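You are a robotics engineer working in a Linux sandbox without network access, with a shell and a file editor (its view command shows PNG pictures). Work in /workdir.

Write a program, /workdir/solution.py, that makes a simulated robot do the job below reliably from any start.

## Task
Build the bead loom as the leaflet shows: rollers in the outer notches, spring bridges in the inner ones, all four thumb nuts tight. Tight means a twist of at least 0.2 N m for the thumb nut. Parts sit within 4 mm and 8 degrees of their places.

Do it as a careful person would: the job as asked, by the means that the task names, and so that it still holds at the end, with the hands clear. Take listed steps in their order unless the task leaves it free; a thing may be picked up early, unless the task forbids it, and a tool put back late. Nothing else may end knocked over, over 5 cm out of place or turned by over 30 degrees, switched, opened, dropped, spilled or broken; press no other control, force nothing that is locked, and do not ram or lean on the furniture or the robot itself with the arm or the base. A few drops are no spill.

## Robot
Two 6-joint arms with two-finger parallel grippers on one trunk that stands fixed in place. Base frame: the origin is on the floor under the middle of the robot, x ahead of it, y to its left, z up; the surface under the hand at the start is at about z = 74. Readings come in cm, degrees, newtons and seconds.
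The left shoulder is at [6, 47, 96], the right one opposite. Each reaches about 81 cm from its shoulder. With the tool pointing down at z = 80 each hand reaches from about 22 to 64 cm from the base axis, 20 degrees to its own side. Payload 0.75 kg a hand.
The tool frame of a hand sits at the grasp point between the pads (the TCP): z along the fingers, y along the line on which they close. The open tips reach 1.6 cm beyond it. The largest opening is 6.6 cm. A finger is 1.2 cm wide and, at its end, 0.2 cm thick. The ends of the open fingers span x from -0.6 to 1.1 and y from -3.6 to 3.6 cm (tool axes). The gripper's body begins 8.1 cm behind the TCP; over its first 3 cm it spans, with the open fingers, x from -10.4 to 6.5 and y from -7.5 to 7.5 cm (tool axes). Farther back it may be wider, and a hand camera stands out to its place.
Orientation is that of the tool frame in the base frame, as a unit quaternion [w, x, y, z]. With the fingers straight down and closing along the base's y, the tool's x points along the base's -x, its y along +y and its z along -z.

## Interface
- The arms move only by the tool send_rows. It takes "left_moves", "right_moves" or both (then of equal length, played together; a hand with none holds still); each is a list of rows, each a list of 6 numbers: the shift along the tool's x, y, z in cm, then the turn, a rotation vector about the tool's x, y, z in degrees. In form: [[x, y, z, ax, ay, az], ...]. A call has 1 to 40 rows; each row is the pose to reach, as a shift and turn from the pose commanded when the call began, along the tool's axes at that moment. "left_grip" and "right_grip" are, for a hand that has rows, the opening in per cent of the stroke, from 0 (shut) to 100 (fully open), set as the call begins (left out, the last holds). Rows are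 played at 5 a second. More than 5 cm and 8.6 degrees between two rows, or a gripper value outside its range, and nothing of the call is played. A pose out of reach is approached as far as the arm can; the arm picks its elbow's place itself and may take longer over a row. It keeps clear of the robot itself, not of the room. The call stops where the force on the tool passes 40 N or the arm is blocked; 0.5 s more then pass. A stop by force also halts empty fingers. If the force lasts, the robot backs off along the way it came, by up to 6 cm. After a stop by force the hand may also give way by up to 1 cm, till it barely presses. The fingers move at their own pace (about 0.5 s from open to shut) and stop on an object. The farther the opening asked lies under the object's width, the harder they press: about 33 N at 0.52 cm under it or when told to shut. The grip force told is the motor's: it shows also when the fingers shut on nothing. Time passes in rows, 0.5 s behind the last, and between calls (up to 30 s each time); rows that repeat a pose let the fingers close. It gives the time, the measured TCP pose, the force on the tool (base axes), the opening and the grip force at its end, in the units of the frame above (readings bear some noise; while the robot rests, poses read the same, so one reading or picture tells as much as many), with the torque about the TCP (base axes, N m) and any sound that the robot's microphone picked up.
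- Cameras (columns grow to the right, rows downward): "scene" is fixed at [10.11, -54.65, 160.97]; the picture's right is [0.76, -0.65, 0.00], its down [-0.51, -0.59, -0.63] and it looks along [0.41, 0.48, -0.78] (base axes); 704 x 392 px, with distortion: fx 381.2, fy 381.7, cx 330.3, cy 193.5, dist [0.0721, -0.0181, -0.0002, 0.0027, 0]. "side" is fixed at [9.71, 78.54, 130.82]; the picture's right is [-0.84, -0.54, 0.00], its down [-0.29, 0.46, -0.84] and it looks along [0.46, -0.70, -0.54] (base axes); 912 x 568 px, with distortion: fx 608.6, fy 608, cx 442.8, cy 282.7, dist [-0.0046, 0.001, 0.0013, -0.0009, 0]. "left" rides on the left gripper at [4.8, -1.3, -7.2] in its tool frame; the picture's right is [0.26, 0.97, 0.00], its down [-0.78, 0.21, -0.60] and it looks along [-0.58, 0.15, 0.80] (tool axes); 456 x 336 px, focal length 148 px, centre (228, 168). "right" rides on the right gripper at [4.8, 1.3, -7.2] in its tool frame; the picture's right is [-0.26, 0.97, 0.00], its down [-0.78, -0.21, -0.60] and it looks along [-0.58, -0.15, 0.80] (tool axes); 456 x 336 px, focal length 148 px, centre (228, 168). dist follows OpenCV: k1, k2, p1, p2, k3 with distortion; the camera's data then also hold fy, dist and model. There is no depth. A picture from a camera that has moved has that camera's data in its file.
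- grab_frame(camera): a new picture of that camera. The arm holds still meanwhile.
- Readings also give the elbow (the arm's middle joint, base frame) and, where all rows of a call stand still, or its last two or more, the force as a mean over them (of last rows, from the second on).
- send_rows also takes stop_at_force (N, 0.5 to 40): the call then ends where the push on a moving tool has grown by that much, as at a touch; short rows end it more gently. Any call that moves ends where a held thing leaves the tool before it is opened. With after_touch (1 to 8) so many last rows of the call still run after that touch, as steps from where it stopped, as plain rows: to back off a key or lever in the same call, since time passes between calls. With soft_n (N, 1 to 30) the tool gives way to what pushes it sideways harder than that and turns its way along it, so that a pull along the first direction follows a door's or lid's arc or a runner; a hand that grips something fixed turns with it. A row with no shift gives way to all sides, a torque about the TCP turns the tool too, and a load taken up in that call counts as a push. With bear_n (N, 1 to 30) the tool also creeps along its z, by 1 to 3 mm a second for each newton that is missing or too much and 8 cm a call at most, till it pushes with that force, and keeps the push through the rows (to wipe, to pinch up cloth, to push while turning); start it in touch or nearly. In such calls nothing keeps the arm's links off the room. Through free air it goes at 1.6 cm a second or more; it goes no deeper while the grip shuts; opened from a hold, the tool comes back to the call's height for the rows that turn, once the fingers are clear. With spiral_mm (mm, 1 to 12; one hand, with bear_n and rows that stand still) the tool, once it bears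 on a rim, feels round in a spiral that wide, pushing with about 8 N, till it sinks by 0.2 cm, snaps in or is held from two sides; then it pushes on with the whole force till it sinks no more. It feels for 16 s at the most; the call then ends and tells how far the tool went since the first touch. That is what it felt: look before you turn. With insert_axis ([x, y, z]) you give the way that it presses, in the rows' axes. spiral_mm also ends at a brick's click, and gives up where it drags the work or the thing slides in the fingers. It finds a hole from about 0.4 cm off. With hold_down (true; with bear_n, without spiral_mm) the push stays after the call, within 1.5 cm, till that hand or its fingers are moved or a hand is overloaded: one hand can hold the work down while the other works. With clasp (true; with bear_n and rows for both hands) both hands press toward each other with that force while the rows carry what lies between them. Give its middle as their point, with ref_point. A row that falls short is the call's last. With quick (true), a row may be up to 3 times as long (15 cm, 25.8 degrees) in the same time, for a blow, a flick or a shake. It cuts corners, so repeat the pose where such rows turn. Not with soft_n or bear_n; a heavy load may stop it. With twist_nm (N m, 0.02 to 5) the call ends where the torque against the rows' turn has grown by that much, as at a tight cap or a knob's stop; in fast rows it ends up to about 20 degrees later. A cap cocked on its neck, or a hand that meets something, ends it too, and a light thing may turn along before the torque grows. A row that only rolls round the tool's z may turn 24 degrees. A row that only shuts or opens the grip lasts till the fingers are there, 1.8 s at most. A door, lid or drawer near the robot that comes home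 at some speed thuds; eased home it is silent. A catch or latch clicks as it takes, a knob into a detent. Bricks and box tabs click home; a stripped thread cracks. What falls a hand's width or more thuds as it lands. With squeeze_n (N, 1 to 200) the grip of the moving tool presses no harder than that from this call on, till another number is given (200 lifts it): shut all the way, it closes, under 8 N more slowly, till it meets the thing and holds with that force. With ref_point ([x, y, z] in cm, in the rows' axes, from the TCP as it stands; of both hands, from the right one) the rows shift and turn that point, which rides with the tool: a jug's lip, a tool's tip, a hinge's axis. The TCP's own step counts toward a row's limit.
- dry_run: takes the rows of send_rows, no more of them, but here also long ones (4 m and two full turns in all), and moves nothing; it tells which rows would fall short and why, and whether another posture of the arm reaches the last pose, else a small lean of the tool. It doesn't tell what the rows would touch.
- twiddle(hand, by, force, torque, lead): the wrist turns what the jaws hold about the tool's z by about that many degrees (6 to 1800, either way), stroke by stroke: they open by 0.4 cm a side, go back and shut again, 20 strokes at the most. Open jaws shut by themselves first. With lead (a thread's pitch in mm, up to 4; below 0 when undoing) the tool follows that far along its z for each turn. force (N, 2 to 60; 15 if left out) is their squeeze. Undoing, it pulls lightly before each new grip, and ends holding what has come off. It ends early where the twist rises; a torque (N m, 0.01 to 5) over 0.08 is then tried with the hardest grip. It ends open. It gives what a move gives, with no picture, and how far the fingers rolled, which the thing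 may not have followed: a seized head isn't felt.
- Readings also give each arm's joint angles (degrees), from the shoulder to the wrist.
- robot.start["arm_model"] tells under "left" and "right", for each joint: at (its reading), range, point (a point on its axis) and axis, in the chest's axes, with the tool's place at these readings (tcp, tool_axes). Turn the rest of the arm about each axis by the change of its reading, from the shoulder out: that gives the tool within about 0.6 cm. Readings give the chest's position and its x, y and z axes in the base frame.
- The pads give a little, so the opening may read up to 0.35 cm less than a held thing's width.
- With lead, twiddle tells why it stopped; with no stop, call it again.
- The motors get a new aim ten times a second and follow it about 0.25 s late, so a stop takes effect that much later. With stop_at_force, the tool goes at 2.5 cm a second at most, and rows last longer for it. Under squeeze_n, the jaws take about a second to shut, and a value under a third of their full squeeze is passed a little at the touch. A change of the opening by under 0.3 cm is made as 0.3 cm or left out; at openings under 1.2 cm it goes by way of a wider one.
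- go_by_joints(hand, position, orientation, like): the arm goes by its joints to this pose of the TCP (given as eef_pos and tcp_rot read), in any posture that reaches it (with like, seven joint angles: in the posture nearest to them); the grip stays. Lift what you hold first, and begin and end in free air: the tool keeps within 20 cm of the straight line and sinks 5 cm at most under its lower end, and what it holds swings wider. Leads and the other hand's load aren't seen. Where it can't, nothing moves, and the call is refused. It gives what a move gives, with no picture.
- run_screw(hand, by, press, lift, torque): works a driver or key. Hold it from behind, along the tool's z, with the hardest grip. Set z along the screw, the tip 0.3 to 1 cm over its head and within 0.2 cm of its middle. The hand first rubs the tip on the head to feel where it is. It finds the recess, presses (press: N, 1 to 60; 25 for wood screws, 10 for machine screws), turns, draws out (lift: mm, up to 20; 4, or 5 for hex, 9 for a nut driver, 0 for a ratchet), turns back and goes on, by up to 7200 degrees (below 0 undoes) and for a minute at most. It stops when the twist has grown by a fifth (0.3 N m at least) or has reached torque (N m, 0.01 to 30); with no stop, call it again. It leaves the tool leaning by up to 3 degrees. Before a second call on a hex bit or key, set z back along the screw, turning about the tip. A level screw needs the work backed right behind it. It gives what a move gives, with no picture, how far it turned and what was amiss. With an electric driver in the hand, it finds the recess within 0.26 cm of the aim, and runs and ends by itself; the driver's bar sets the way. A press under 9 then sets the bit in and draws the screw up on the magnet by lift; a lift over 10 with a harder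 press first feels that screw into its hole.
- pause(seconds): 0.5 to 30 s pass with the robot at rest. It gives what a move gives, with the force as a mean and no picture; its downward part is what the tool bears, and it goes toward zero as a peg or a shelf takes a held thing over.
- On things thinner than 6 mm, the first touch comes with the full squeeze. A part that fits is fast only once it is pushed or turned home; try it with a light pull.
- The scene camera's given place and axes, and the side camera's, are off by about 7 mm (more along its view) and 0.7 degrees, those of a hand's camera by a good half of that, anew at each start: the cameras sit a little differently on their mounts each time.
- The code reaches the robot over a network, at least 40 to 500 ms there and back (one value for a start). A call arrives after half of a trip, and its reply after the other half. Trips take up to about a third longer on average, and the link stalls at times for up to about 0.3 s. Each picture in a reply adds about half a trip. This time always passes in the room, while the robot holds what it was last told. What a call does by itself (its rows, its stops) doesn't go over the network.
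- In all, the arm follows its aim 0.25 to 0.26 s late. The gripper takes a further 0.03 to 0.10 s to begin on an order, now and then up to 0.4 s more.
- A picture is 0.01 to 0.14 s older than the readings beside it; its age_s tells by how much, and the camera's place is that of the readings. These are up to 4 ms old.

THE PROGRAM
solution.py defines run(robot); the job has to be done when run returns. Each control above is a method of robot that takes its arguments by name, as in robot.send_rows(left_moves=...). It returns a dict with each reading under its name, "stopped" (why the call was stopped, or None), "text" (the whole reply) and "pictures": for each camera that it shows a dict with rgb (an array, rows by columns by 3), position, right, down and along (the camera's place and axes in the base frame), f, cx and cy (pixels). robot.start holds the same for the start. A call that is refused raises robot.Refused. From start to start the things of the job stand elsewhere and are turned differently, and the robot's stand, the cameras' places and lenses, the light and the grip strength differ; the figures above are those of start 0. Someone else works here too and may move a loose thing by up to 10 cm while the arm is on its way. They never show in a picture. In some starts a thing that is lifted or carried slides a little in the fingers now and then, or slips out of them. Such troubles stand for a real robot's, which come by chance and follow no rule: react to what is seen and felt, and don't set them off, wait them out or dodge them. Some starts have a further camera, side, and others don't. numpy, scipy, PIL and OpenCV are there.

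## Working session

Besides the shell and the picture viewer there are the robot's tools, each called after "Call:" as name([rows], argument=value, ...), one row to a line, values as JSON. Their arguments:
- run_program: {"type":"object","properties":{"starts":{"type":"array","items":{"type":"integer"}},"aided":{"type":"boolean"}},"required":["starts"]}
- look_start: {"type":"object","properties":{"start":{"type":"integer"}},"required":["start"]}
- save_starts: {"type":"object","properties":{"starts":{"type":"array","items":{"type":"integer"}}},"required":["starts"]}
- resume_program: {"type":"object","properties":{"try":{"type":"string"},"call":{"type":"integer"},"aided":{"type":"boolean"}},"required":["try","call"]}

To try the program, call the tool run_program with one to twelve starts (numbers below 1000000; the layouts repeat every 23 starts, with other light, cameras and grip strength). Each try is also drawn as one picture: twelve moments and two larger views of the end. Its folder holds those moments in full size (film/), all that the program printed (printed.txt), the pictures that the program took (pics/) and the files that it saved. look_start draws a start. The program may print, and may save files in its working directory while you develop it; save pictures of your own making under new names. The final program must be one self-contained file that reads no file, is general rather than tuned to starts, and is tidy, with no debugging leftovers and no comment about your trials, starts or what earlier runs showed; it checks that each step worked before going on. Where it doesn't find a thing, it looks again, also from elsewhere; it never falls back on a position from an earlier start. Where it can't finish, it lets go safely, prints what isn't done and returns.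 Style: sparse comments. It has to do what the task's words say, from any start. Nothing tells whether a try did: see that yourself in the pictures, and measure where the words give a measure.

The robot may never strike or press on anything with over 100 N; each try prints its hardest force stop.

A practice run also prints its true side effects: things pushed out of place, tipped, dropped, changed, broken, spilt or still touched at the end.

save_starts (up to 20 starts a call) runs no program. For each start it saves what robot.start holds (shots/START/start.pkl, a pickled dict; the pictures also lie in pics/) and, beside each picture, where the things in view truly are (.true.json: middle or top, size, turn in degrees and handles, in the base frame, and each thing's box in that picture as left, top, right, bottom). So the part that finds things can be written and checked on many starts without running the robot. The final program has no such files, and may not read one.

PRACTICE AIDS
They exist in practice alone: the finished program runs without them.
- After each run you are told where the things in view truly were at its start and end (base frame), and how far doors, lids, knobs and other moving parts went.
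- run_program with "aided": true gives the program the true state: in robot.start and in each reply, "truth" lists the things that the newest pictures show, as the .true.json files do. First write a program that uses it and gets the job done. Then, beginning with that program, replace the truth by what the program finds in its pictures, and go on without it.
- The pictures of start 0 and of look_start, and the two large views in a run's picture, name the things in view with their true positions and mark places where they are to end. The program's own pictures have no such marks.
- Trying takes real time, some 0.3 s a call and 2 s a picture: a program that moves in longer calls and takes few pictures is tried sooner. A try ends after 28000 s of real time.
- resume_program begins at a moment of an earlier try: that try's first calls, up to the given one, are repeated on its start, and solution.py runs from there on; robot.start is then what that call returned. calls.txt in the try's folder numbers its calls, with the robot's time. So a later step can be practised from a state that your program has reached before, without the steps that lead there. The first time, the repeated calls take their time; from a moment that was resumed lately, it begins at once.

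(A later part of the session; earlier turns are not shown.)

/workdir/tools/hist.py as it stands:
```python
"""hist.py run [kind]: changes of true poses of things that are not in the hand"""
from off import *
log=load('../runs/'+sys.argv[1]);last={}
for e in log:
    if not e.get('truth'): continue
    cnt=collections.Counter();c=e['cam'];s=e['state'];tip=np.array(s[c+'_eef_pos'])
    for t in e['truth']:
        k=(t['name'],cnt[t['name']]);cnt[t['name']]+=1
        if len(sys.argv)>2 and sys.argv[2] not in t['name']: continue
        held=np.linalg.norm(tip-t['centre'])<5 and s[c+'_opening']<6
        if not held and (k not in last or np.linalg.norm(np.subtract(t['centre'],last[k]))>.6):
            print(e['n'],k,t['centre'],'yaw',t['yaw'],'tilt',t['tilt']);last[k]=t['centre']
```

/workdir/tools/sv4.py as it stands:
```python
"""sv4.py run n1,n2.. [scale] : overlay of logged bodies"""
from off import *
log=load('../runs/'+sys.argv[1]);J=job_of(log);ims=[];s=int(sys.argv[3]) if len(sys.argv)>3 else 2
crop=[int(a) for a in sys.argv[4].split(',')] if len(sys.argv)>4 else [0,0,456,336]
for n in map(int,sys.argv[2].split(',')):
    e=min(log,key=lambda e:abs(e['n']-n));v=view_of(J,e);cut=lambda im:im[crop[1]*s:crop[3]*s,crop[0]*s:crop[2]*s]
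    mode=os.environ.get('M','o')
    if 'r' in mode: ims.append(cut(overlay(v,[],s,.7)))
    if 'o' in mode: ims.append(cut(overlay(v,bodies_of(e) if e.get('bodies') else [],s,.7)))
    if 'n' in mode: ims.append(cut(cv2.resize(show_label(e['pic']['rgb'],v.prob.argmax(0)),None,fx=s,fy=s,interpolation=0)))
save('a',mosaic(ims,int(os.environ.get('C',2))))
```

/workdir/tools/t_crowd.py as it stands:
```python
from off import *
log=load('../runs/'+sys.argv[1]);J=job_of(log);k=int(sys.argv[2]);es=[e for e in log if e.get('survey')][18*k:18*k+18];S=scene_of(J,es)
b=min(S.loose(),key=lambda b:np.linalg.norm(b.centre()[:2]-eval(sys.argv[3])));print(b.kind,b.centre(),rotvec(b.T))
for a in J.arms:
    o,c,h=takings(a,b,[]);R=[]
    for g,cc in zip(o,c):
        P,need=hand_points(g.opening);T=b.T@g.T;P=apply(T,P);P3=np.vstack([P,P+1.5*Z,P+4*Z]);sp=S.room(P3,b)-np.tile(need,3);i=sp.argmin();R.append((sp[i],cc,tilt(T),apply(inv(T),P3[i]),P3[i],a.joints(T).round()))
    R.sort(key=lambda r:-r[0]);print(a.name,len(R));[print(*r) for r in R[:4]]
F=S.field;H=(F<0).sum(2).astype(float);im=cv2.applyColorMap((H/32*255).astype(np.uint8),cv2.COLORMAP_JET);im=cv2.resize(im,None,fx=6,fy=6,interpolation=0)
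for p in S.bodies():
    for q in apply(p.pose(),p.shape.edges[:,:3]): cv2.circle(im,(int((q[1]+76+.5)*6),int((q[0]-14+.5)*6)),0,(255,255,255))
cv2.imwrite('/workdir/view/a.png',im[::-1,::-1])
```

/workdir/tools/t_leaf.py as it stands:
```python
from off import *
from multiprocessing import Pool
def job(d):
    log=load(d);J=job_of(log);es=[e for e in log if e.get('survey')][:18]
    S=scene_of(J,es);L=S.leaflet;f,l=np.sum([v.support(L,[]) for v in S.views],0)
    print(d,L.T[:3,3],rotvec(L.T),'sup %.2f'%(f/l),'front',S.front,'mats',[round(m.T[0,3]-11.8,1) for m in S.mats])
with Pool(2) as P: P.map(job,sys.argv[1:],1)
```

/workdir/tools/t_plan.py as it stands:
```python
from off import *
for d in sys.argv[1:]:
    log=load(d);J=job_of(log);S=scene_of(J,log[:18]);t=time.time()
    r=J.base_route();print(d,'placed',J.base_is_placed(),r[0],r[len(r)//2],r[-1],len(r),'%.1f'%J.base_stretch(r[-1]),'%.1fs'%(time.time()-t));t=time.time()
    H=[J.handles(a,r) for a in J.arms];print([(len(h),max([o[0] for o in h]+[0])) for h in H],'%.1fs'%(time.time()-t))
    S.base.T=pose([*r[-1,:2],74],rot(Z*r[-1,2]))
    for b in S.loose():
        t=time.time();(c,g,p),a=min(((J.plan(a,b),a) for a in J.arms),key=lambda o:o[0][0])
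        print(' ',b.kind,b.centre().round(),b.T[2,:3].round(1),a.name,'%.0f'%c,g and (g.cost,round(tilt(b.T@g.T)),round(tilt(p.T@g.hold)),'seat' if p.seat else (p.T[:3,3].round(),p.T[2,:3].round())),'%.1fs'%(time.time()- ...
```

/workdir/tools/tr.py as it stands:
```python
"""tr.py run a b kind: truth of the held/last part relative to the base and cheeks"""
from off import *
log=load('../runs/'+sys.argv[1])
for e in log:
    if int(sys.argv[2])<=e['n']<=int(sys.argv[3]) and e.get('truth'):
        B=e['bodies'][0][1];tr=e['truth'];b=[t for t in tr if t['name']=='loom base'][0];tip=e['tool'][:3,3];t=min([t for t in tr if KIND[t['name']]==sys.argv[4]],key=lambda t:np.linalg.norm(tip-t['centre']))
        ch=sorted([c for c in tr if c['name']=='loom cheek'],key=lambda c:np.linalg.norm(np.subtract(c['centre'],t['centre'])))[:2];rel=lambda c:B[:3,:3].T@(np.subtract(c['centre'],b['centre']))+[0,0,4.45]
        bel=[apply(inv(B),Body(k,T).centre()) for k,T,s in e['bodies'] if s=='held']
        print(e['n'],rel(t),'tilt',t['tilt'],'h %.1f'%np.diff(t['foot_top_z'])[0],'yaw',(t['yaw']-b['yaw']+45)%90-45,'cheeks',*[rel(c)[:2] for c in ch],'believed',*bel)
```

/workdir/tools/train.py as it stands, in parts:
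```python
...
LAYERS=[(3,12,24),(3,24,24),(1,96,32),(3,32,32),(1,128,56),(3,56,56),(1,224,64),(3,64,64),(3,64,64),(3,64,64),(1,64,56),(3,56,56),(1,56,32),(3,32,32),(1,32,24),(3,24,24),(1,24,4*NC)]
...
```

```bash
cd /workdir/tools; sed -i 's/18\*k:18\*k+18/20*k:20*k+20/; s/log\[:18\]/log[:20]/' t_crowd.py t_plan.py t_leaf.py t_chain.py; python3 t_crowd.py 016_start54 3 "[70,-33]"; python3 t_crowd.py 016_start60 2 "[77,44]";  M=o C=3 python3 sv4.py 016_start54 280,282,278 1; cp ../view/a.png ../view/b.png; M=o C=3 python3 sv4.py 016_start60 197,232,195 1; python3 -c "
import cv2,numpy as np;cv2.imwrite('../view/a.png',np.vstack([cv2.imread('../view/b.png'),cv2.imread('../view/a.png')]))"; grep -E "^\[(4[0-2][0-9]|57[0-9]|58[0-9]) " ../runs/016_start58/dev.txt | cut -c1-200;  grep -E "^\[(3[67][0-9]) " ../runs/016_start66/dev.txt | cut -c1-200; sed -n 368,378p ../runs/016_start66/calls.txt
```

```text
cheek [ 71.54 -31.64  74.79] [75.31 58.46 59.49]
left 0
right 36
-1.930302607354332 33.92114071126215 23.813481867344617 [ 6.5  1.5 -7. ] [ 65.88 -39.73  80.49] [  9.  -9.  20.  16.  60. -71.]
-2.256595324827754 34.032864538299336 23.813481867344617 [ 6.5 -0.  -7. ] [ 67.28 -40.18  80.19] [  9.  -8.  20.  16.  60. -71.]
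-2.6619879549049124 34.91639505065844 32.706112351165636 [ 6.5 -3.  -7. ] [ 70.14 -40.87  79.76] [  7. -11.  27.  29.  54. -79.]
-2.9200155967656283 35.07110488495116 32.706112351165636 [ 6.5 -3.  -7. ] [ 70.14 -40.87  79.16] [  7. -10.  26.  29.  53. -80.]
cheek [76.78 43.8  76.67] [  -0.16   -0.62 -108.07]
left 1
1.434824483875633 58.69753054149493 45.44118187459477 [-10.4  -3.   -8.1] [65.79 31.67 76.13] [-14.  -6.  20.  44.  53.  83.]
right 0
[401 743s]     misfit [ 0.03 -0.2   4.3  -0.77 -0.32 -0.31] F [-1.6, 1.3, 0.9]
[405 750s]     misfit [0.01 0.01 1.93 0.15 0.06 0.01] F [0.0, -0.2, 1.5]
[407 753s]     misfit [ 0.02 -0.12  1.12  0.23 -0.    6.04] F [0.7, -1.0, 1.8]
[409 756s]     misfit [ 0.08 -0.05  0.13  0.38 -0.28 -2.9 ] F [0.0, 0.2, 0.8]
[411 757s]     misfit [ 0.02 -0.09 -0.03  0.16  0.14 -0.3 ] F [2.9, -2.9, 7.0]
[415 762s]    seen bar [ 0.01 -0.01  0.01 -0.21  0.01 -0.36] 0.37 [80. 95.]
[415 762s] SEATED bar [10.  -4.8] truth (array([-0.04,  0.01, -0.02]), 0.0, 0)
[415 762s] checkpoint
[419 773s] inspect bar [ 52.92 -25.81  75.32] up [-0.    0.02  1.  ] moved [0.2  1.31] fix [-0.19  0.11 -0.23  0.33 -0.29  0.1 ]
[419 773s] take right bar tilt 10 cost 0.0 w 1.8 q [ 22. -37.  72.  10.  48. -59.]
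[427 783s]   closed at 3.1 for 1.8
[427 783s] TROUBLE the fingers did not close on the bar
[570 1083s]     misfit [ 0.05  0.06  0.48  0.16  0.02 -3.26] F [-2.2, -4.3, 12.8]
[571 1085s]     misfit [ 0.04 -0.03  0.08  0.06 -0.06 -3.21] F [0.2, -2.7, 9.8]
[573 1086s]     misfit [ 0.04 -0.02  0.05  0.04 -0.19 -0.81] F [-0.5, -2.0, 10.1]
[577 1090s]    seen bar [ 0.05 -0.01  0.03 -0.05 -0.08 -0.69] 0.48 [76. 95.]
[577 1090s] SEATED bar [-10.    4.8] truth (array([ 0.04, -0.11, -0.02]), 0.0, 0)
[577 1090s] checkpoint
[580 1102s] inspect bar [ 49.39 -18.66  75.09] up [-0.1   0.09  0.99] moved [ 0.5  85.16] fix [-0.11  0.1   0.1   0.13 -0.14 -0.18]
[580 1102s] take right bar tilt 7 cost 0.0 w 1.8 q [ 34. -26.  51.  -2.  71.  35.]
[585 1112s]   closed at 3.1 for 1.8
[585 1112s] TROUBLE the fingers did not close on the bar
[361 606s]     misfit [-0.04  0.01  0.35 -0.38 -0.17 -3.06] F [0.5, 0.1, 0.6]
[363 607s]     misfit [-0.06 -0.01  0.09  0.08 -0.26 -0.41] F [2.7, 3.1, -0.4]
[367 612s]    seen bar [-0.01  0.02  0.01  0.17  0.08 -0.67] 0.56 [73. 82.]
[367 612s] SEATED bar [10.  -4.8] truth (array([-0.04, -0.03, -0.02]), -1.0, 0)
[367 612s] checkpoint
[371 631s] inspect bar [31.25 26.25 74.73] up [-0.04  0.17  0.98] moved [  0.37 179.02] fix [-0.02 -0.29 -0.05 -0.76  0.5  -0.31]
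[371 631s] take left bar tilt 13 cost 0.0 w 1.8 q [-40. -61. 125.   3.  14.  46.]
[376 644s]   closed at 3.11 for 1.8
[376 644s] TROUBLE the fingers did not close on the bar
368 617.7 s send_rows
369 626.5 s send_rows
370 631.1 s send_rows
371 631.2 s grab_frame
372 639.4 s send_rows
373 640.4 s send_rows
374 641.6 s send_rows
375 642.6 s send_rows
376 643.6 s send_rows
377 644.6 s send_rows
378 647.0 s send_rows
```

View /workdir/view/a.png

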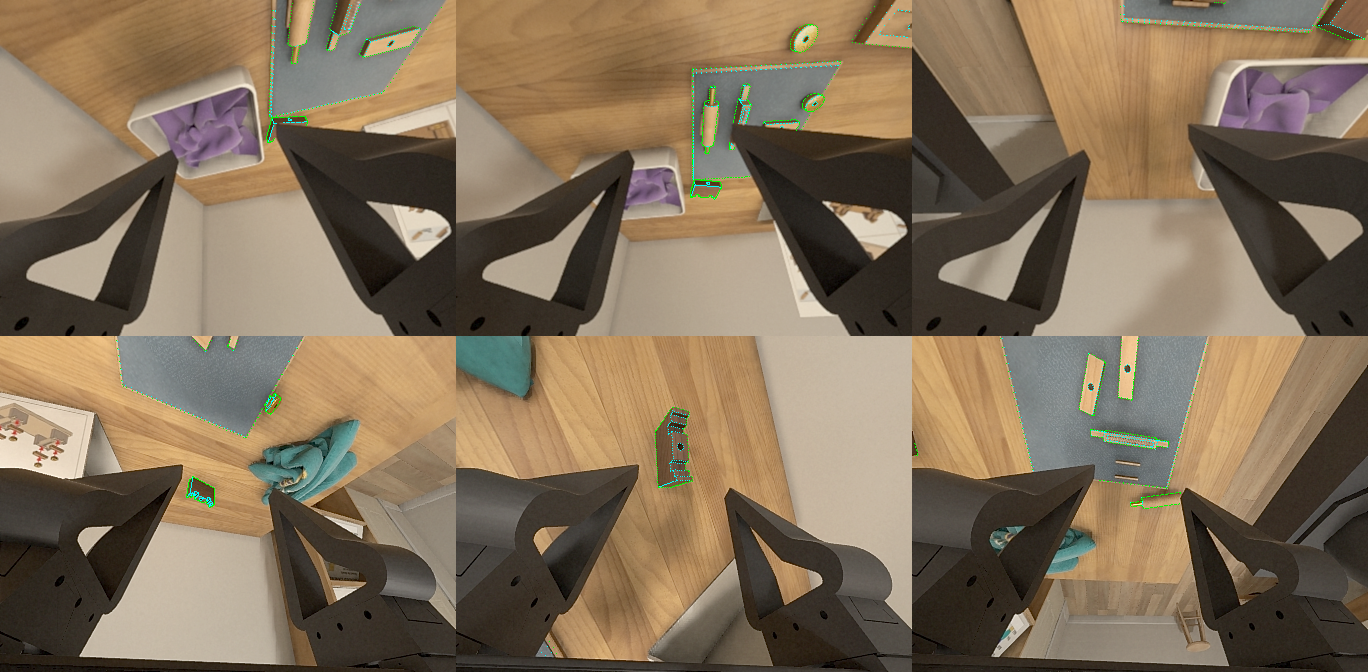

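```bash
cd /workdir/tools; cat /tmp/label.log | cut -c1-300; python3 hist.py 016_start58 bar; python3 hist.py 016_start66 bar; python3 hist.py 016_start58 bridge;  M=o C=3 python3 sv4.py 016_start58 419,580,474 3 130,40,330,200; cp ../view/a.png ../view/b.png; M=ron C=3 python3 sv4.py 016_start66 371 3 130,40,330,200; python3 -c "
import cv2,numpy as np;cv2.imwrite('../view/a.png',np.vstack([cv2.imread('../view/b.png'),cv2.imread('../view/a.png')]))"; grep -E "^\[(47[0-9]|48[0-9]) " ../runs/016_start58/dev.txt | cut -c1-200; for s in 46 55 59; do echo == $s; grep -E "NUT|TROUBLE|UNSEATED|ADOPTED|HANDOVER|set_down|base False|closed" ../runs/016_start$s/dev.txt | sed 's/truth.*//' | cut -c1-300; done
```

```text
4 ('clamp bar', 0) [51.8, 24.5, 75.3] yaw -14.0 tilt 0
4 ('clamp bar', 1) [56.0, 32.8, 75.3] yaw -49.0 tilt 0
4 ('clamp bar', 2) [52.7, -26.4, 75.3] yaw 74.0 tilt 0
4 ('clamp bar', 3) [49.0, -19.4, 74.9] yaw 2.0 tilt 31
390 ('clamp bar', 0) [33.8, 8.8, 81.0] yaw -92.0 tilt 0
415 ('clamp bar', 1) [43.4, 8.4, 81.0] yaw -93.0 tilt 0
432 ('clamp bar', 2) [55.3, -26.9, 75.3] yaw 82.0 tilt 0
577 ('clamp bar', 2) [32.9, -11.0, 81.0] yaw 87.0 tilt 0
590 ('clamp bar', 3) [49.2, -18.3, 74.5] yaw -1.0 tilt 0
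656 ('clamp bar', 3) [42.5, -11.4, 81.0] yaw 88.0 tilt 0
4 ('clamp bar', 0) [42.6, 29.7, 75.3] yaw -121.0 tilt 0
4 ('clamp bar', 1) [30.8, 26.4, 74.9] yaw -88.0 tilt 29
4 ('clamp bar', 2) [42.2, -14.1, 74.9] yaw 178.0 tilt 25
4 ('clamp bar', 3) [33.5, -34.4, 75.3] yaw 86.0 tilt 0
338 ('clamp bar', 0) [30.5, 13.2, 81.0] yaw 93.0 tilt 0
367 ('clamp bar', 3) [31.4, -6.8, 81.0] yaw 92.0 tilt 0
381 ('clamp bar', 1) [25.0, 32.4, 74.5] yaw -91.0 tilt 0
453 ('clamp bar', 2) [41.0, -6.5, 81.0] yaw 93.0 tilt 0
4 ('spring bridge', 0) [37.6, 27.2, 76.3] yaw 82.0 tilt 0
4 ('spring bridge', 1) [44.5, -33.0, 76.3] yaw -90.0 tilt 0
278 ('spring bridge', 0) [38.5, 6.8, 81.1] yaw 87.0 tilt 0
345 ('spring bridge', 1) [37.8, -9.5, 81.1] yaw -92.0 tilt 0
[472 865s] survey 16 base [38.21 -1.04 88.02] stretch 54.4 front 25.0 [[38.1, -1.3, 87.0]] [ 1.5  0.   0.3 -2.6  0.9  1.2] [-0.5  0.6 -1.   3.  -0.8  0.7]
[472 865s]    seen bar [-0.   -0.01 -0.01  0.42  0.13 -0.61] 0.41 [42. 52.]
[472 865s]    seen bar [ 0.   -0.03  0.01 -0.41  0.16  0.56] 0.11 [66. 81.]
[472 865s] UNSEATED bar [10.   4.8] truth (array([-0.14,  0.02, -0.02]), 1.0, 0)
[472 865s] checkpoint
[474 891s] inspect bar [ 55.53 -26.31  75.31] up [ 0.01 -0.02  1.  ] moved [0.1  1.13] fix [-0.22  0.2  -0.26  0.27 -0.44  0.17]
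[474 891s] take right bar tilt 10 cost 0.0 w 1.8 q [ 20. -32.  64.  11.  53. -69.]
[481 901s]   > send_rows {} | stopped in row 2 (right hand): the held thing left the tool; the commanded pose is now the measured one
[481 901s] TROUBLE the bar has slipped out
== 46
[431 906s] TROUBLE no loose bar is in sight
[641 1355s] NUT [-10.   -4.8] True [0.05, 0.04, 0.02, 0.0, 0.06, 0.04, 0.21, 0.14, 0.14, 0.11, 0.05, 0.12, 0.23, 0.31] base moved [-0.61 -0.4  -2.92] 
[653 1379s]    base False [0. 0.] support 5 63
[653 1379s] NUT [-10.    4.8] False [0.01] base moved [ 0.01 -0.02  0.07] 
[653 1379s] TROUBLE the base is not where it was
[776 1636s] NUT [-10.    4.8] False [0.07, 0.08, 0.02, 0.03, 0.06, 0.07, 0.01, 0.01, 0.04, 0.02, 0.04, 0.03, 0.06, 0.03, 0.09, 0.05, 0.04, 0.02, 0.04, 0.09, 0.05, 0.05, 0.06, 0.05, 0.07, 0.01, 0.04, 0.03, 0.02, 0.05, 0.01, 0.06, 0.03] base moved [-0.18  1.02  5.78] 
[776 1636s] TROUBLE the nut is not tight on its bar
[869 1844s] NUT [-10.    4.8] True [0.09, -0.01, -0.02, 0.12, 0.16, 0.21, 0.2, 0.27, 0.36] base moved [-0.06 -0.38 -0.08] 
[880 1900s] HANDOVER [42.  6. 91.] q [-33. -53.  88. -73.  46. -71.] [ 44. -42.  67.  66.  41.  -1.] gap 0.2
[894 1933s] set_down [35.    0.5  75.95] [0. 0. 1.] tilt 3
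[1004 2170s] NUT [10.  -4.8] True [0.05, 0.02, 0.04, 0.06, 0.05, 0.07, 0.22, 0.18, 0.14, 0.08, 0.13, 0.18, 0.25, 0.31, 0.26, 0.23, 0.18, 0.12, 0.04, 0.13, 0.26, 0.35] base moved [ 0.3   0.35 -0.98] 
[1067 2305s] NUT [10.   4.8] True [0.06, -0.0, 0.07, 0.05, 0.01, 0.05, 0.17, 0.34, 0.34, 0.35, 0.36, 0.32, 0.29, 0.09] base moved [-0.07  0.9  -3.85] 
== 55
[367 585s] TROUBLE the bar has slipped out
[588 965s] NUT [-10.   -4.8] False [0.03, 0.07, 0.01, 0.01, 0.07, 0.05] base moved [-0.17  1.18 -6.87] 
[588 965s] TROUBLE the fingers did not close on the nut
[706 1145s] NUT [-10.   -4.8] True [0.18, 0.09, 0.1, 0.12, 0.2, 0.27, 0.33, 0.34, 0.34, 0.25, 0.25, 0.17, 0.16, 0.17, 0.2, 0.33, 0.39, 0.28, 0.18, 0.27, 0.15, 0.12, 0.17, 0.2, 0.35, 0.26, 0.3, 0.28, 0.2, 0.18, 0.14, 0.15, 0.26] base moved [ 0.2   0.51 -0.99] 
[715 1162s]   closed at 3.71 for 2.54
[715 1162s] TROUBLE the fingers did not close on the nut
[848 1391s] NUT [-10.    4.8] True [0.03, 0.04, 0.1, 0.06, 0.06, 0.04, 0.3, 0.33, 0.3, 0.27, 0.24, 0.18, 0.15, 0.13] base moved [ 0.04  0.35 -0.16] 
[951 1552s] NUT [10.  -4.8] True [0.08, 0.08, 0.04, 0.0, 0.12, 0.06, 0.17, 0.21, 0.2, 0.23, 0.34, 0.31, 0.31, 0.29, 0.14, 0.07, 0.19, 0.32, 0.31, 0.44] base moved [-1.12 -0.3  -4.51] 
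[1038 1697s] NUT [10.   4.8] True [0.06, 0.01, 0.05, 0.05, 0.05, 0.02, 0.26, 0.27, 0.26, 0.21, 0.08, 0.13, 0.26, 0.35] base moved [-1.32 -0.9  -5.78] 
== 59
[408 679s] TROUBLE no loose bar is in sight
[461 789s]   closed at 3.09 for 1.8
[461 789s] TROUBLE the fingers did not close on the bar
[600 1047s] NUT [-10.   -4.8] False [0.07] base moved [-0.27 -0.07  0.91] 
[600 1047s] TROUBLE the fingers did not close on the nut
[701 1233s] NUT [-10.   -4.8] True [0.07, -0.02, 0.01, -0.01, -0.0, 0.2, 0.28, 0.32] base moved [-0.92 -0.51 -4.39] 
[711 1276s] HANDOVER [42. -6. 91.] q [ 33. -54.  88.  72.  46.  64.] [-44. -42.  67. -65.  41.   2.] gap 0.4
[712 1282s] TROUBLE the nut has slipped out
[805 1447s]    base False [0. 0.] support 3 59
[805 1447s] NUT [-10.    4.8] False [0.07, 0.04, 0.03] base moved [-0.13 -0.14 -0.57] 
[805 1447s] TROUBLE the base is not where it was
[944 1725s]    base False [0. 0.] support 6 91
[944 1725s] NUT [-10.    4.8] False [0.03, 0.05, 0.06] base moved [-0.35 -0.23 -1.07] 
[944 1725s] TROUBLE the base is not where it was
[1013 1843s] NUT [-10.    4.8] True [0.38] base moved [-0.09 -0.13 -0.51] 
[1092 2019s] NUT [10.  -4.8] False [0.02, 0.07, -0.02, 0.01, 0.05, 0.01] base moved [ 1.15  0.44 -3.71] 
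[1092 2019s] TROUBLE the fingers did not close on the nut
[1165 2143s] NUT [10.  -4.8] True [0.18, 0.13, 0.1, 0.15, 0.18, 0.21, 0.26, 0.38] base moved [-0.03  0.14  0.01] 
[1230 2257s] NUT [10.   4.8] True [0.05, 0.07, 0.07, 0.05, 0.01, 0.03, 0.08, 0.14, 0.22, 0.31, 0.42] base moved [-0.04  1.8  -3.43] 
```

View /workdir/view/a.png

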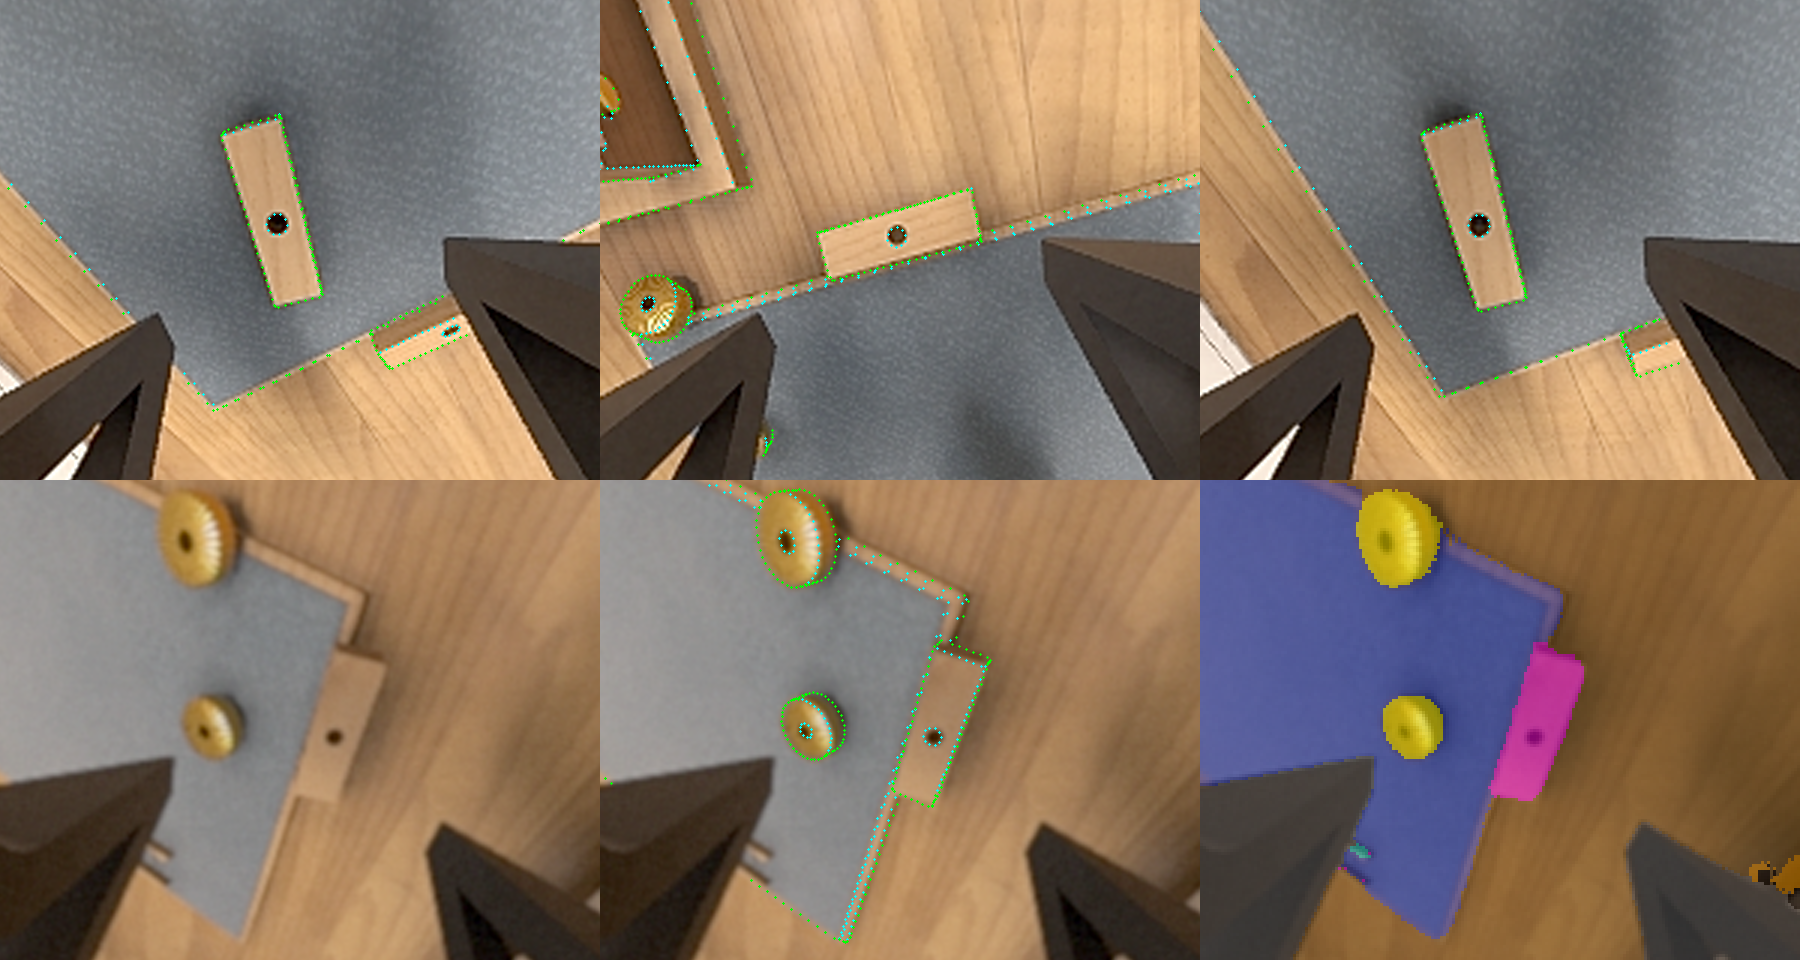

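```bash
cd /workdir/tools
grep -E "^\[(4[5-8][0-9]|1[6-9][0-9]|2[0-3][0-9]) " ../runs/016_start68/dev.txt | cut -c1-170; python3 tr.py 016_start68 455 481 bridge;python3 tr.py 016_start68 180 231 cheek; sleep 420; cat /tmp/label.log | cut -c1-250
```

```text
[160 328s] inspect cheek [57.2  22.52 77.51] up [-0.01 -0.02  1.  ] moved [0.14 1.32] fix [-0.15  0.06  0.02  0.19 -0.31  0.34]
[160 328s] take left cheek tilt 60 cost 0.0 w 1.8 q [ -7. -23.  62. -70.  66. 125.]
[168 341s]   held [-0.07  0.   -0.05  0.6   0.28  0.45] support [55. 61.] fill 0.76 open 1.74
[168 341s] HANDOVER [42. -6. 91.] q [-52. -47.  68. -32.  27.  69.] [ 37. -66.  99.  63.  28.  70.] gap 0.5
[182 369s]   held [-0.03  0.01 -0.2   0.46 -2.65 -0.13] support [173. 232.] fill 0.99 open 1.71
[184 373s]     misfit [-0.19  0.41  9.19  0.68  0.22  0.41] F [0.9, 0.1, 1.3]
[189 380s]     misfit [ 0.    0.26  7.49  0.29  0.55 -0.47] F [-2.1, -4.4, 15.2]
[190 382s]     misfit [ 0.02  0.38  7.45  0.48  0.92 -0.85] F [-3.3, -5.6, 19.7]
[191 391s]   > send_rows {'bear_n': 6, 'spiral_mm': 4} | the right tool went since the first touch: [-0.06, -0.44, -1.68] / stopped in row 2 (right hand): it sank and bea
[192 391s]   held [ 0.11 -0.02 -0.13  1.12  3.74 -0.63] support [178. 231.] fill 0.97 open 1.67
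[192 391s]     misfit [0.41 0.08 5.96 0.23 4.26 2.46] F [0.4, 0.8, -0.1]
[194 396s]     misfit [-0.11  0.01 -0.01 -0.52  0.14 -0.59] F [2.7, 1.0, 1.9]
[196 397s]   held [ 0.73  0.09 -1.99 -0.29 -3.29 -0.18] support [157. 226.] fill 0.95 open 1.67
[196 397s]     misfit [ 0.14  0.03  2.08 -0.31 -3.15 -0.99] F [1.9, 2.1, 4.0]
[198 399s]     misfit [ 0.14  0.04  2.59 -0.86 -3.35 -1.21] F [2.2, 0.4, 0.4]
[200 403s]     misfit [0.2  0.09 0.62 0.69 0.11 0.45] F [-6.4, -8.3, 22.9]
[201 405s]     misfit [0.15 0.16 0.46 0.82 0.37 0.51] F [-9.3, -10.8, 28.1]
[203 408s]   held [ 0.11 -0.04 -0.01  0.11 -3.12 -0.26] support [160. 218.] fill 0.95 open 1.71
[203 408s]     misfit [ 0.07  0.08  0.48  0.71 -2.69  0.33] F [-1.2, -2.3, 11.9]
[205 409s]   held [ 0.01  0.02  0.03 -0.28 -1.77  0.38] support [162. 220.] fill 0.94 open 1.67
[210 415s]     misfit [0.07 0.02 0.56 0.74 0.48 0.43] F [-7.2, -12.7, 22.4]
[211 417s]     misfit [0.03 0.03 0.44 0.69 1.1  0.3 ] F [-9.7, -12.3, 27.1]
[213 419s]   held [ 0.05 -0.04  0.05  0.14  0.43  0.05] support [159. 216.] fill 0.94 open 1.71
[213 419s]     misfit [0.08 0.06 0.43 0.61 1.18 0.36] F [-3.2, -5.7, 13.6]
[220 426s]     misfit [ 0.02 -0.12  0.38  0.36  0.26  0.27] F [-4.9, -10.1, 18.3]
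[221 428s]     misfit [ 0.03 -0.11  0.39  0.58  0.87  0.47] F [-8.0, -15.2, 27.6]
[223 431s]     misfit [ 0.01 -0.    0.37  0.95  0.35  0.04] F [-2.5, -6.9, 12.9]
[228 436s]     misfit [ 0.06 -0.    0.37  0.12  0.07 -0.03] F [-5.0, -6.7, 16.8]
[229 438s]     misfit [0.06 0.01 0.38 0.39 0.68 0.32] F [-8.5, -9.7, 25.3]
[231 441s]     misfit [ 0.04  0.06  0.4   0.38  0.55 -0.09] F [-0.1, -4.3, 12.2]
[231 441s] TROUBLE the cheek does not go into its seat
[232 444s] set_down [ 55.  -46.   74.8] [0. 0. 1.] tilt 37
[450 854s] inspect bridge [ 40.01 -36.02  76.48] up [0.09 0.01 1.  ] moved [0.22 4.69] fix [-0.04 -0.01 -0.11  0.13  0.24  0.33]
[450 854s] take right bridge tilt 5 cost 0.0 w 1.2 q [ 21. -55. 106.  -8.  40. -64.]
[457 861s]   held [ 0.12 -0.07  0.92 -1.77 -3.1   0.33] support [130. 193.] fill 0.92 open 1.08
[459 868s]     misfit [-0.13  0.    2.47 -0.13  0.22  0.16] F [0.1, -0.1, 2.0]
[465 876s]     misfit [-0.13  0.09  0.6   0.28  0.22  0.01] F [0.3, 0.8, 5.4]
[466 878s]     misfit [-0.16  0.14  0.38  0.27  0.23  0.25] F [0.2, 1.0, 3.8]
[468 880s]     misfit [-0.17  0.18  0.32  0.58  0.5   0.3 ] F [0.2, 1.2, 11.5]
[470 881s]   held [ 0.06 -0.   -0.03  0.93  1.66  0.07] support [127. 195.] fill 0.78 open 1.08
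[470 881s]     misfit [-0.09  0.09  0.91 -0.93 -0.61  0.21] F [-0.1, -0.2, -3.7]
[475 887s]     misfit [-0.02  0.06  0.41  0.22  0.18  0.04] F [1.0, 0.3, 1.5]
[477 889s]     misfit [0.   0.09 0.21 0.48 0.28 0.53] F [0.3, -0.4, 7.1]
[481 894s]    seen bridge [0.03 0.05 0.   0.04 0.53 0.95] 0.85 [ 91. 197.]
[481 894s] SEATED bridge [8.1 0. ] truth (array([0.06, 0.04, 0.54]), 1.0, 8)
[481 894s] checkpoint
[485 902s] inspect bridge [68.17 65.57 75.44] up [-0.02  0.01  1.  ] moved [0. 0.] fix [-0. -0.  0.  0. -0.  0.]
[485 902s] TROUBLE the bridge is no longer where it was
457 [24.41  0.97  5.35] tilt 0 h 3.0 yaw -10.0 cheeks [9.96 4.73] [ 9.97 -4.84] believed [24.55  1.13  4.65]
459 [ 7.83 -0.08 10.15] tilt 3 h 3.4 yaw 0.0 cheeks [9.97 4.7 ] [ 9.96 -4.87] believed [7.97 0.   9.53]
461 [ 7.91 -0.2   8.95] tilt 3 h 3.5 yaw 0.0 cheeks [ 9.96 -4.87] [9.97 4.7 ] believed [ 8.   -0.08  8.35]
468 [7.77 0.15 8.05] tilt 2 h 3.0 yaw 0.0 cheeks [9.96 4.72] [ 9.97 -4.85] believed [7.93 0.18 7.38]
470 [7.84 0.02 8.55] tilt 2 h 3.0 yaw 0.0 cheeks [9.97 4.71] [ 9.96 -4.86] believed [8.01 0.09 7.98]
472 [7.86 0.12 9.05] tilt 1 h 3.2 yaw 0.0 cheeks [9.96 4.71] [ 9.96 -4.86] believed [8.02 0.1  8.44]
477 [7.96 0.1  7.85] tilt 2 h 3.3 yaw 1.0 cheeks [9.97 4.71] [ 9.96 -4.86] believed [8.1  0.09 7.28]
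481 [8.16 0.09 7.65] tilt 8 h 4.0 yaw 1.0 cheeks [9.95 4.74] [ 9.98 -4.83] believed
182 [-4.41  7.   19.35] tilt 24 h 7.4 yaw -6.0 cheeks [-4.41  7.  ] [-9.9   4.81] believed [-4.29  7.03 19.35]
184 [ 9.68 -4.5  13.45] tilt 4 h 5.9 yaw 0.0 cheeks [ 9.68 -4.5 ] [-9.92 -4.85] believed [ 9.81 -4.39 13.44]
186 [ 9.89 -4.96 12.05] tilt 3 h 5.9 yaw 0.0 cheeks [ 9.89 -4.96] [-9.92 -4.85] believed [ 9.96 -4.94 12.11]
192 [10.35 -4.72 10.15] tilt 7 h 6.2 yaw 2.0 cheeks [10.35 -4.72] [-9.91 -4.87] believed [10.41 -4.72 10.21]
196 [10.12 -4.82  6.15] tilt 2 h 5.7 yaw -2.0 cheeks [10.12 -4.82] [-9.93 -4.84] believed [10.14 -4.77  6.33]
198 [10.1  -4.9   6.65] tilt 1 h 5.6 yaw -2.0 cheeks [10.1 -4.9] [-9.92 -4.85] believed [10.14 -4.76  6.84]
203 [10.03 -4.76  4.65] tilt 2 h 5.7 yaw 0.0 cheeks [10.03 -4.76] [-9.91 -4.87] believed [10.07 -4.72  4.73]
205 [10.05 -4.73  4.75] tilt 2 h 5.7 yaw -1.0 cheeks [10.05 -4.73] [-9.99 -4.88] believed [10.12 -4.72  4.88]
213 [10.06 -4.77  4.65] tilt 2 h 5.7 yaw 0.0 cheeks [10.06 -4.77] [-9.96 -4.94] believed [10.08 -4.74  4.68]
215 [10.   -4.62  5.15] tilt 1 h 5.6 yaw 0.0 cheeks [10.   -4.62] [-9.93 -4.88] believed [10.06 -4.69  5.27]
223 [ 9.95 -4.82  4.65] tilt 2 h 5.7 yaw 0.0 cheeks [ 9.95 -4.82] [-10.03  -4.85] believed [10.01 -4.8   4.62]
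225 [ 9.98 -4.77  5.05] tilt 1 h 5.7 yaw 0.0 cheeks [ 9.98 -4.77] [-9.99 -4.8 ] believed [10.02 -4.86  5.05]
231 [ 9.97 -4.78  4.65] tilt 2 h 5.7 yaw -1.0 cheeks [ 9.97 -4.78] [-9.99 -4.79] believed [10.04 -4.74  4.65]
../runs/016_start54 222 69 [(' cheek', 66, 40, 77, 0.83)]
../runs/016_start46 265 205 []
../runs/016_start55 263 210 [('roller', 53, 35, 76, 0.71), ('bridge', 38, 8, 81, 0.68)]
../runs/016_start56 264 140 []
```

```bash
cd /workdir; pgrep -af label2; tail -20 /tmp/label.log; ls -la data | tail -60; wc src/*.py; df -h /workdir | tail -1; free -m
```

```text
../runs/016_start54 222 69 [(' cheek', 66, 40, 77, 0.83)]
../runs/016_start46 265 205 []
../runs/016_start55 263 210 [('roller', 53, 35, 76, 0.71), ('bridge', 38, 8, 81, 0.68)]
../runs/016_start56 264 140 []
drwxr-xr-x 14 agent agent     4096 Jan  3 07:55 ..
-rw-r--r--  1 agent agent 16760419 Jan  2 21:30 005_start2.npz
-rw-r--r--  1 agent agent  7967360 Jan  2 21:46 005_start2_l.npy
-rw-r--r--  1 agent agent 23901824 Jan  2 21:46 005_start2_r.npy
-rw-r--r--  1 agent agent 16375766 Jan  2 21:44 005_start4.npz
-rw-r--r--  1 agent agent  8273792 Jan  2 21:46 005_start4_l.npy
-rw-r--r--  1 agent agent 24821120 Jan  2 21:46 005_start4_r.npy
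-rw-r--r--  1 agent agent 16353338 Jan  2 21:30 005_start6.npz
-rw-r--r--  1 agent agent  8120576 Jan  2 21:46 005_start6_l.npy
-rw-r--r--  1 agent agent 24361472 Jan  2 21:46 005_start6_r.npy
-rw-r--r--  1 agent agent 17078276 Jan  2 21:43 006_start0.npz
-rw-r--r--  1 agent agent  8120576 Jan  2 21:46 006_start0_l.npy
-rw-r--r--  1 agent agent 24361472 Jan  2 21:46 006_start0_r.npy
-rw-r--r--  1 agent agent 18205403 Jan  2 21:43 006_start11.npz
-rw-r--r--  1 agent agent  8120576 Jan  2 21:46 006_start11_l.npy
-rw-r--r--  1 agent agent 24361472 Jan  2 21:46 006_start11_r.npy
-rw-r--r--  1 agent agent 16044279 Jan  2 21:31 006_start12.npz
-rw-r--r--  1 agent agent  8273792 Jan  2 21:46 006_start12_l.npy
-rw-r--r--  1 agent agent 24821120 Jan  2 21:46 006_start12_r.npy
-rw-r--r--  1 agent agent 17999188 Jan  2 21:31 006_start13.npz
-rw-r--r--  1 agent agent  8273792 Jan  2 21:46 006_start13_l.npy
-rw-r--r--  1 agent agent 24821120 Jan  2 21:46 006_start13_r.npy
-rw-r--r--  1 agent agent 18116039 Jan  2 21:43 006_start18.npz
-rw-r--r--  1 agent agent  8120576 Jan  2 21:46 006_start18_l.npy
-rw-r--r--  1 agent agent 24361472 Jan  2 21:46 006_start18_r.npy
-rw-r--r--  1 agent agent 17939280 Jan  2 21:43 006_start20.npz
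-rw-r--r--  1 agent agent  8273792 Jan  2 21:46 006_start20_l.npy
-rw-r--r--  1 agent agent 24821120 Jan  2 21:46 006_start20_r.npy
-rw-r--r--  1 agent agent 15710856 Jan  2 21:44 006_start22.npz
-rw-r--r--  1 agent agent  8273792 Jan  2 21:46 006_start22_l.npy
-rw-r--r--  1 agent agent 24821120 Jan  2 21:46 006_start22_r.npy
-rw-r--r--  1 agent agent 16889257 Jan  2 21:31 006_start3.npz
-rw-r--r--  1 agent agent  8273792 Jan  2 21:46 006_start3_l.npy
-rw-r--r--  1 agent agent 24821120 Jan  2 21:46 006_start3_r.npy
-rw-r--r--  1 agent agent 15936899 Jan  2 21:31 006_start7.npz
-rw-r--r--  1 agent agent  7814144 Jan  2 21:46 006_start7_l.npy
-rw-r--r--  1 agent agent 23442176 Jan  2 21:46 006_start7_r.npy
-rw-r--r--  1 agent agent 17033107 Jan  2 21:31 006_start8.npz
-rw-r--r--  1 agent agent  8273792 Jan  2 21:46 006_start8_l.npy
-rw-r--r--  1 agent agent 24821120 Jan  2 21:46 006_start8_r.npy
-rw-r--r--  1 agent agent 35888910 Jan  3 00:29 012_start4.npz
-rw-r--r--  1 agent agent 18232832 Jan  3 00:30 012_start4_l.npy
-rw-r--r--  1 agent agent 24352757 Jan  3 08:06 016_start46_0.npz
-rw-r--r--  1 agent agent 24569993 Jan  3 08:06 016_start46_1.npz
-rw-r--r--  1 agent agent 24151018 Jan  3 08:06 016_start46_2.npz
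-rw-r--r--  1 agent agent 17276177 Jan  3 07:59 016_start49_0.npz
-rw-r--r--  1 agent agent 17294661 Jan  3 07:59 016_start49_1.npz
-rw-r--r--  1 agent agent 22510106 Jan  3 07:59 016_start53_0.npz
-rw-r--r--  1 agent agent 22949845 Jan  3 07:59 016_start53_1.npz
-rw-r--r--  1 agent agent 22333928 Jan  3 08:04 016_start54_0.npz
-rw-r--r--  1 agent agent 20753554 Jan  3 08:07 016_start55_0.npz
-rw-r--r--  1 agent agent 20017118 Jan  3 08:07 016_start55_1.npz
-rw-r--r--  1 agent agent 20090285 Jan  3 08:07 016_start55_2.npz
-rw-r--r--  1 agent agent 20489728 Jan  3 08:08 016_start56_0.npz
-rw-r--r--  1 agent agent 20238647 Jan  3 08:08 016_start56_1.npz
-rw-r--r--  1 agent agent 24596028 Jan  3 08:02 016_start66_0.npz
-rw-r--r--  1 agent agent 24058127 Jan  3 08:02 016_start66_1.npz
-rw-r--r--  1 agent agent 19064003 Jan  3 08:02 016_start68_0.npz
-rw-r--r--  1 agent agent 19453738 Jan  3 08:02 016_start68_1.npz
-rw-r--r--  1 agent agent 19241767 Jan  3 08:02 016_start68_2.npz
   78   210  1685 src/a_math.py
  122   966  6330 src/b_shapes.py
   78   596  3909 src/c_arm.py
   56   369  2541 src/d_net.py
  319  2036 15010 src/e_fit.py
  265  1929 14835 src/f_scene.py
  189  1438  9457 src/g_plan.py
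  157   801  6891 src/h_motion.py
  212  1039  9308 src/i_job.py
  238  1635 12703 src/j_build.py
  102   651  5272 src/k_seat.py
   58   253  2288 src/l_nut.py
   92   395  3792 src/m_run.py
 1966 12318 94021 total
/dev/vda        252G  4.7G   77G   6% /
               total        used        free      shared  buff/cache   available
Mem:            3984         848        2361          13        1011        3136
Swap:              0           0           0
```

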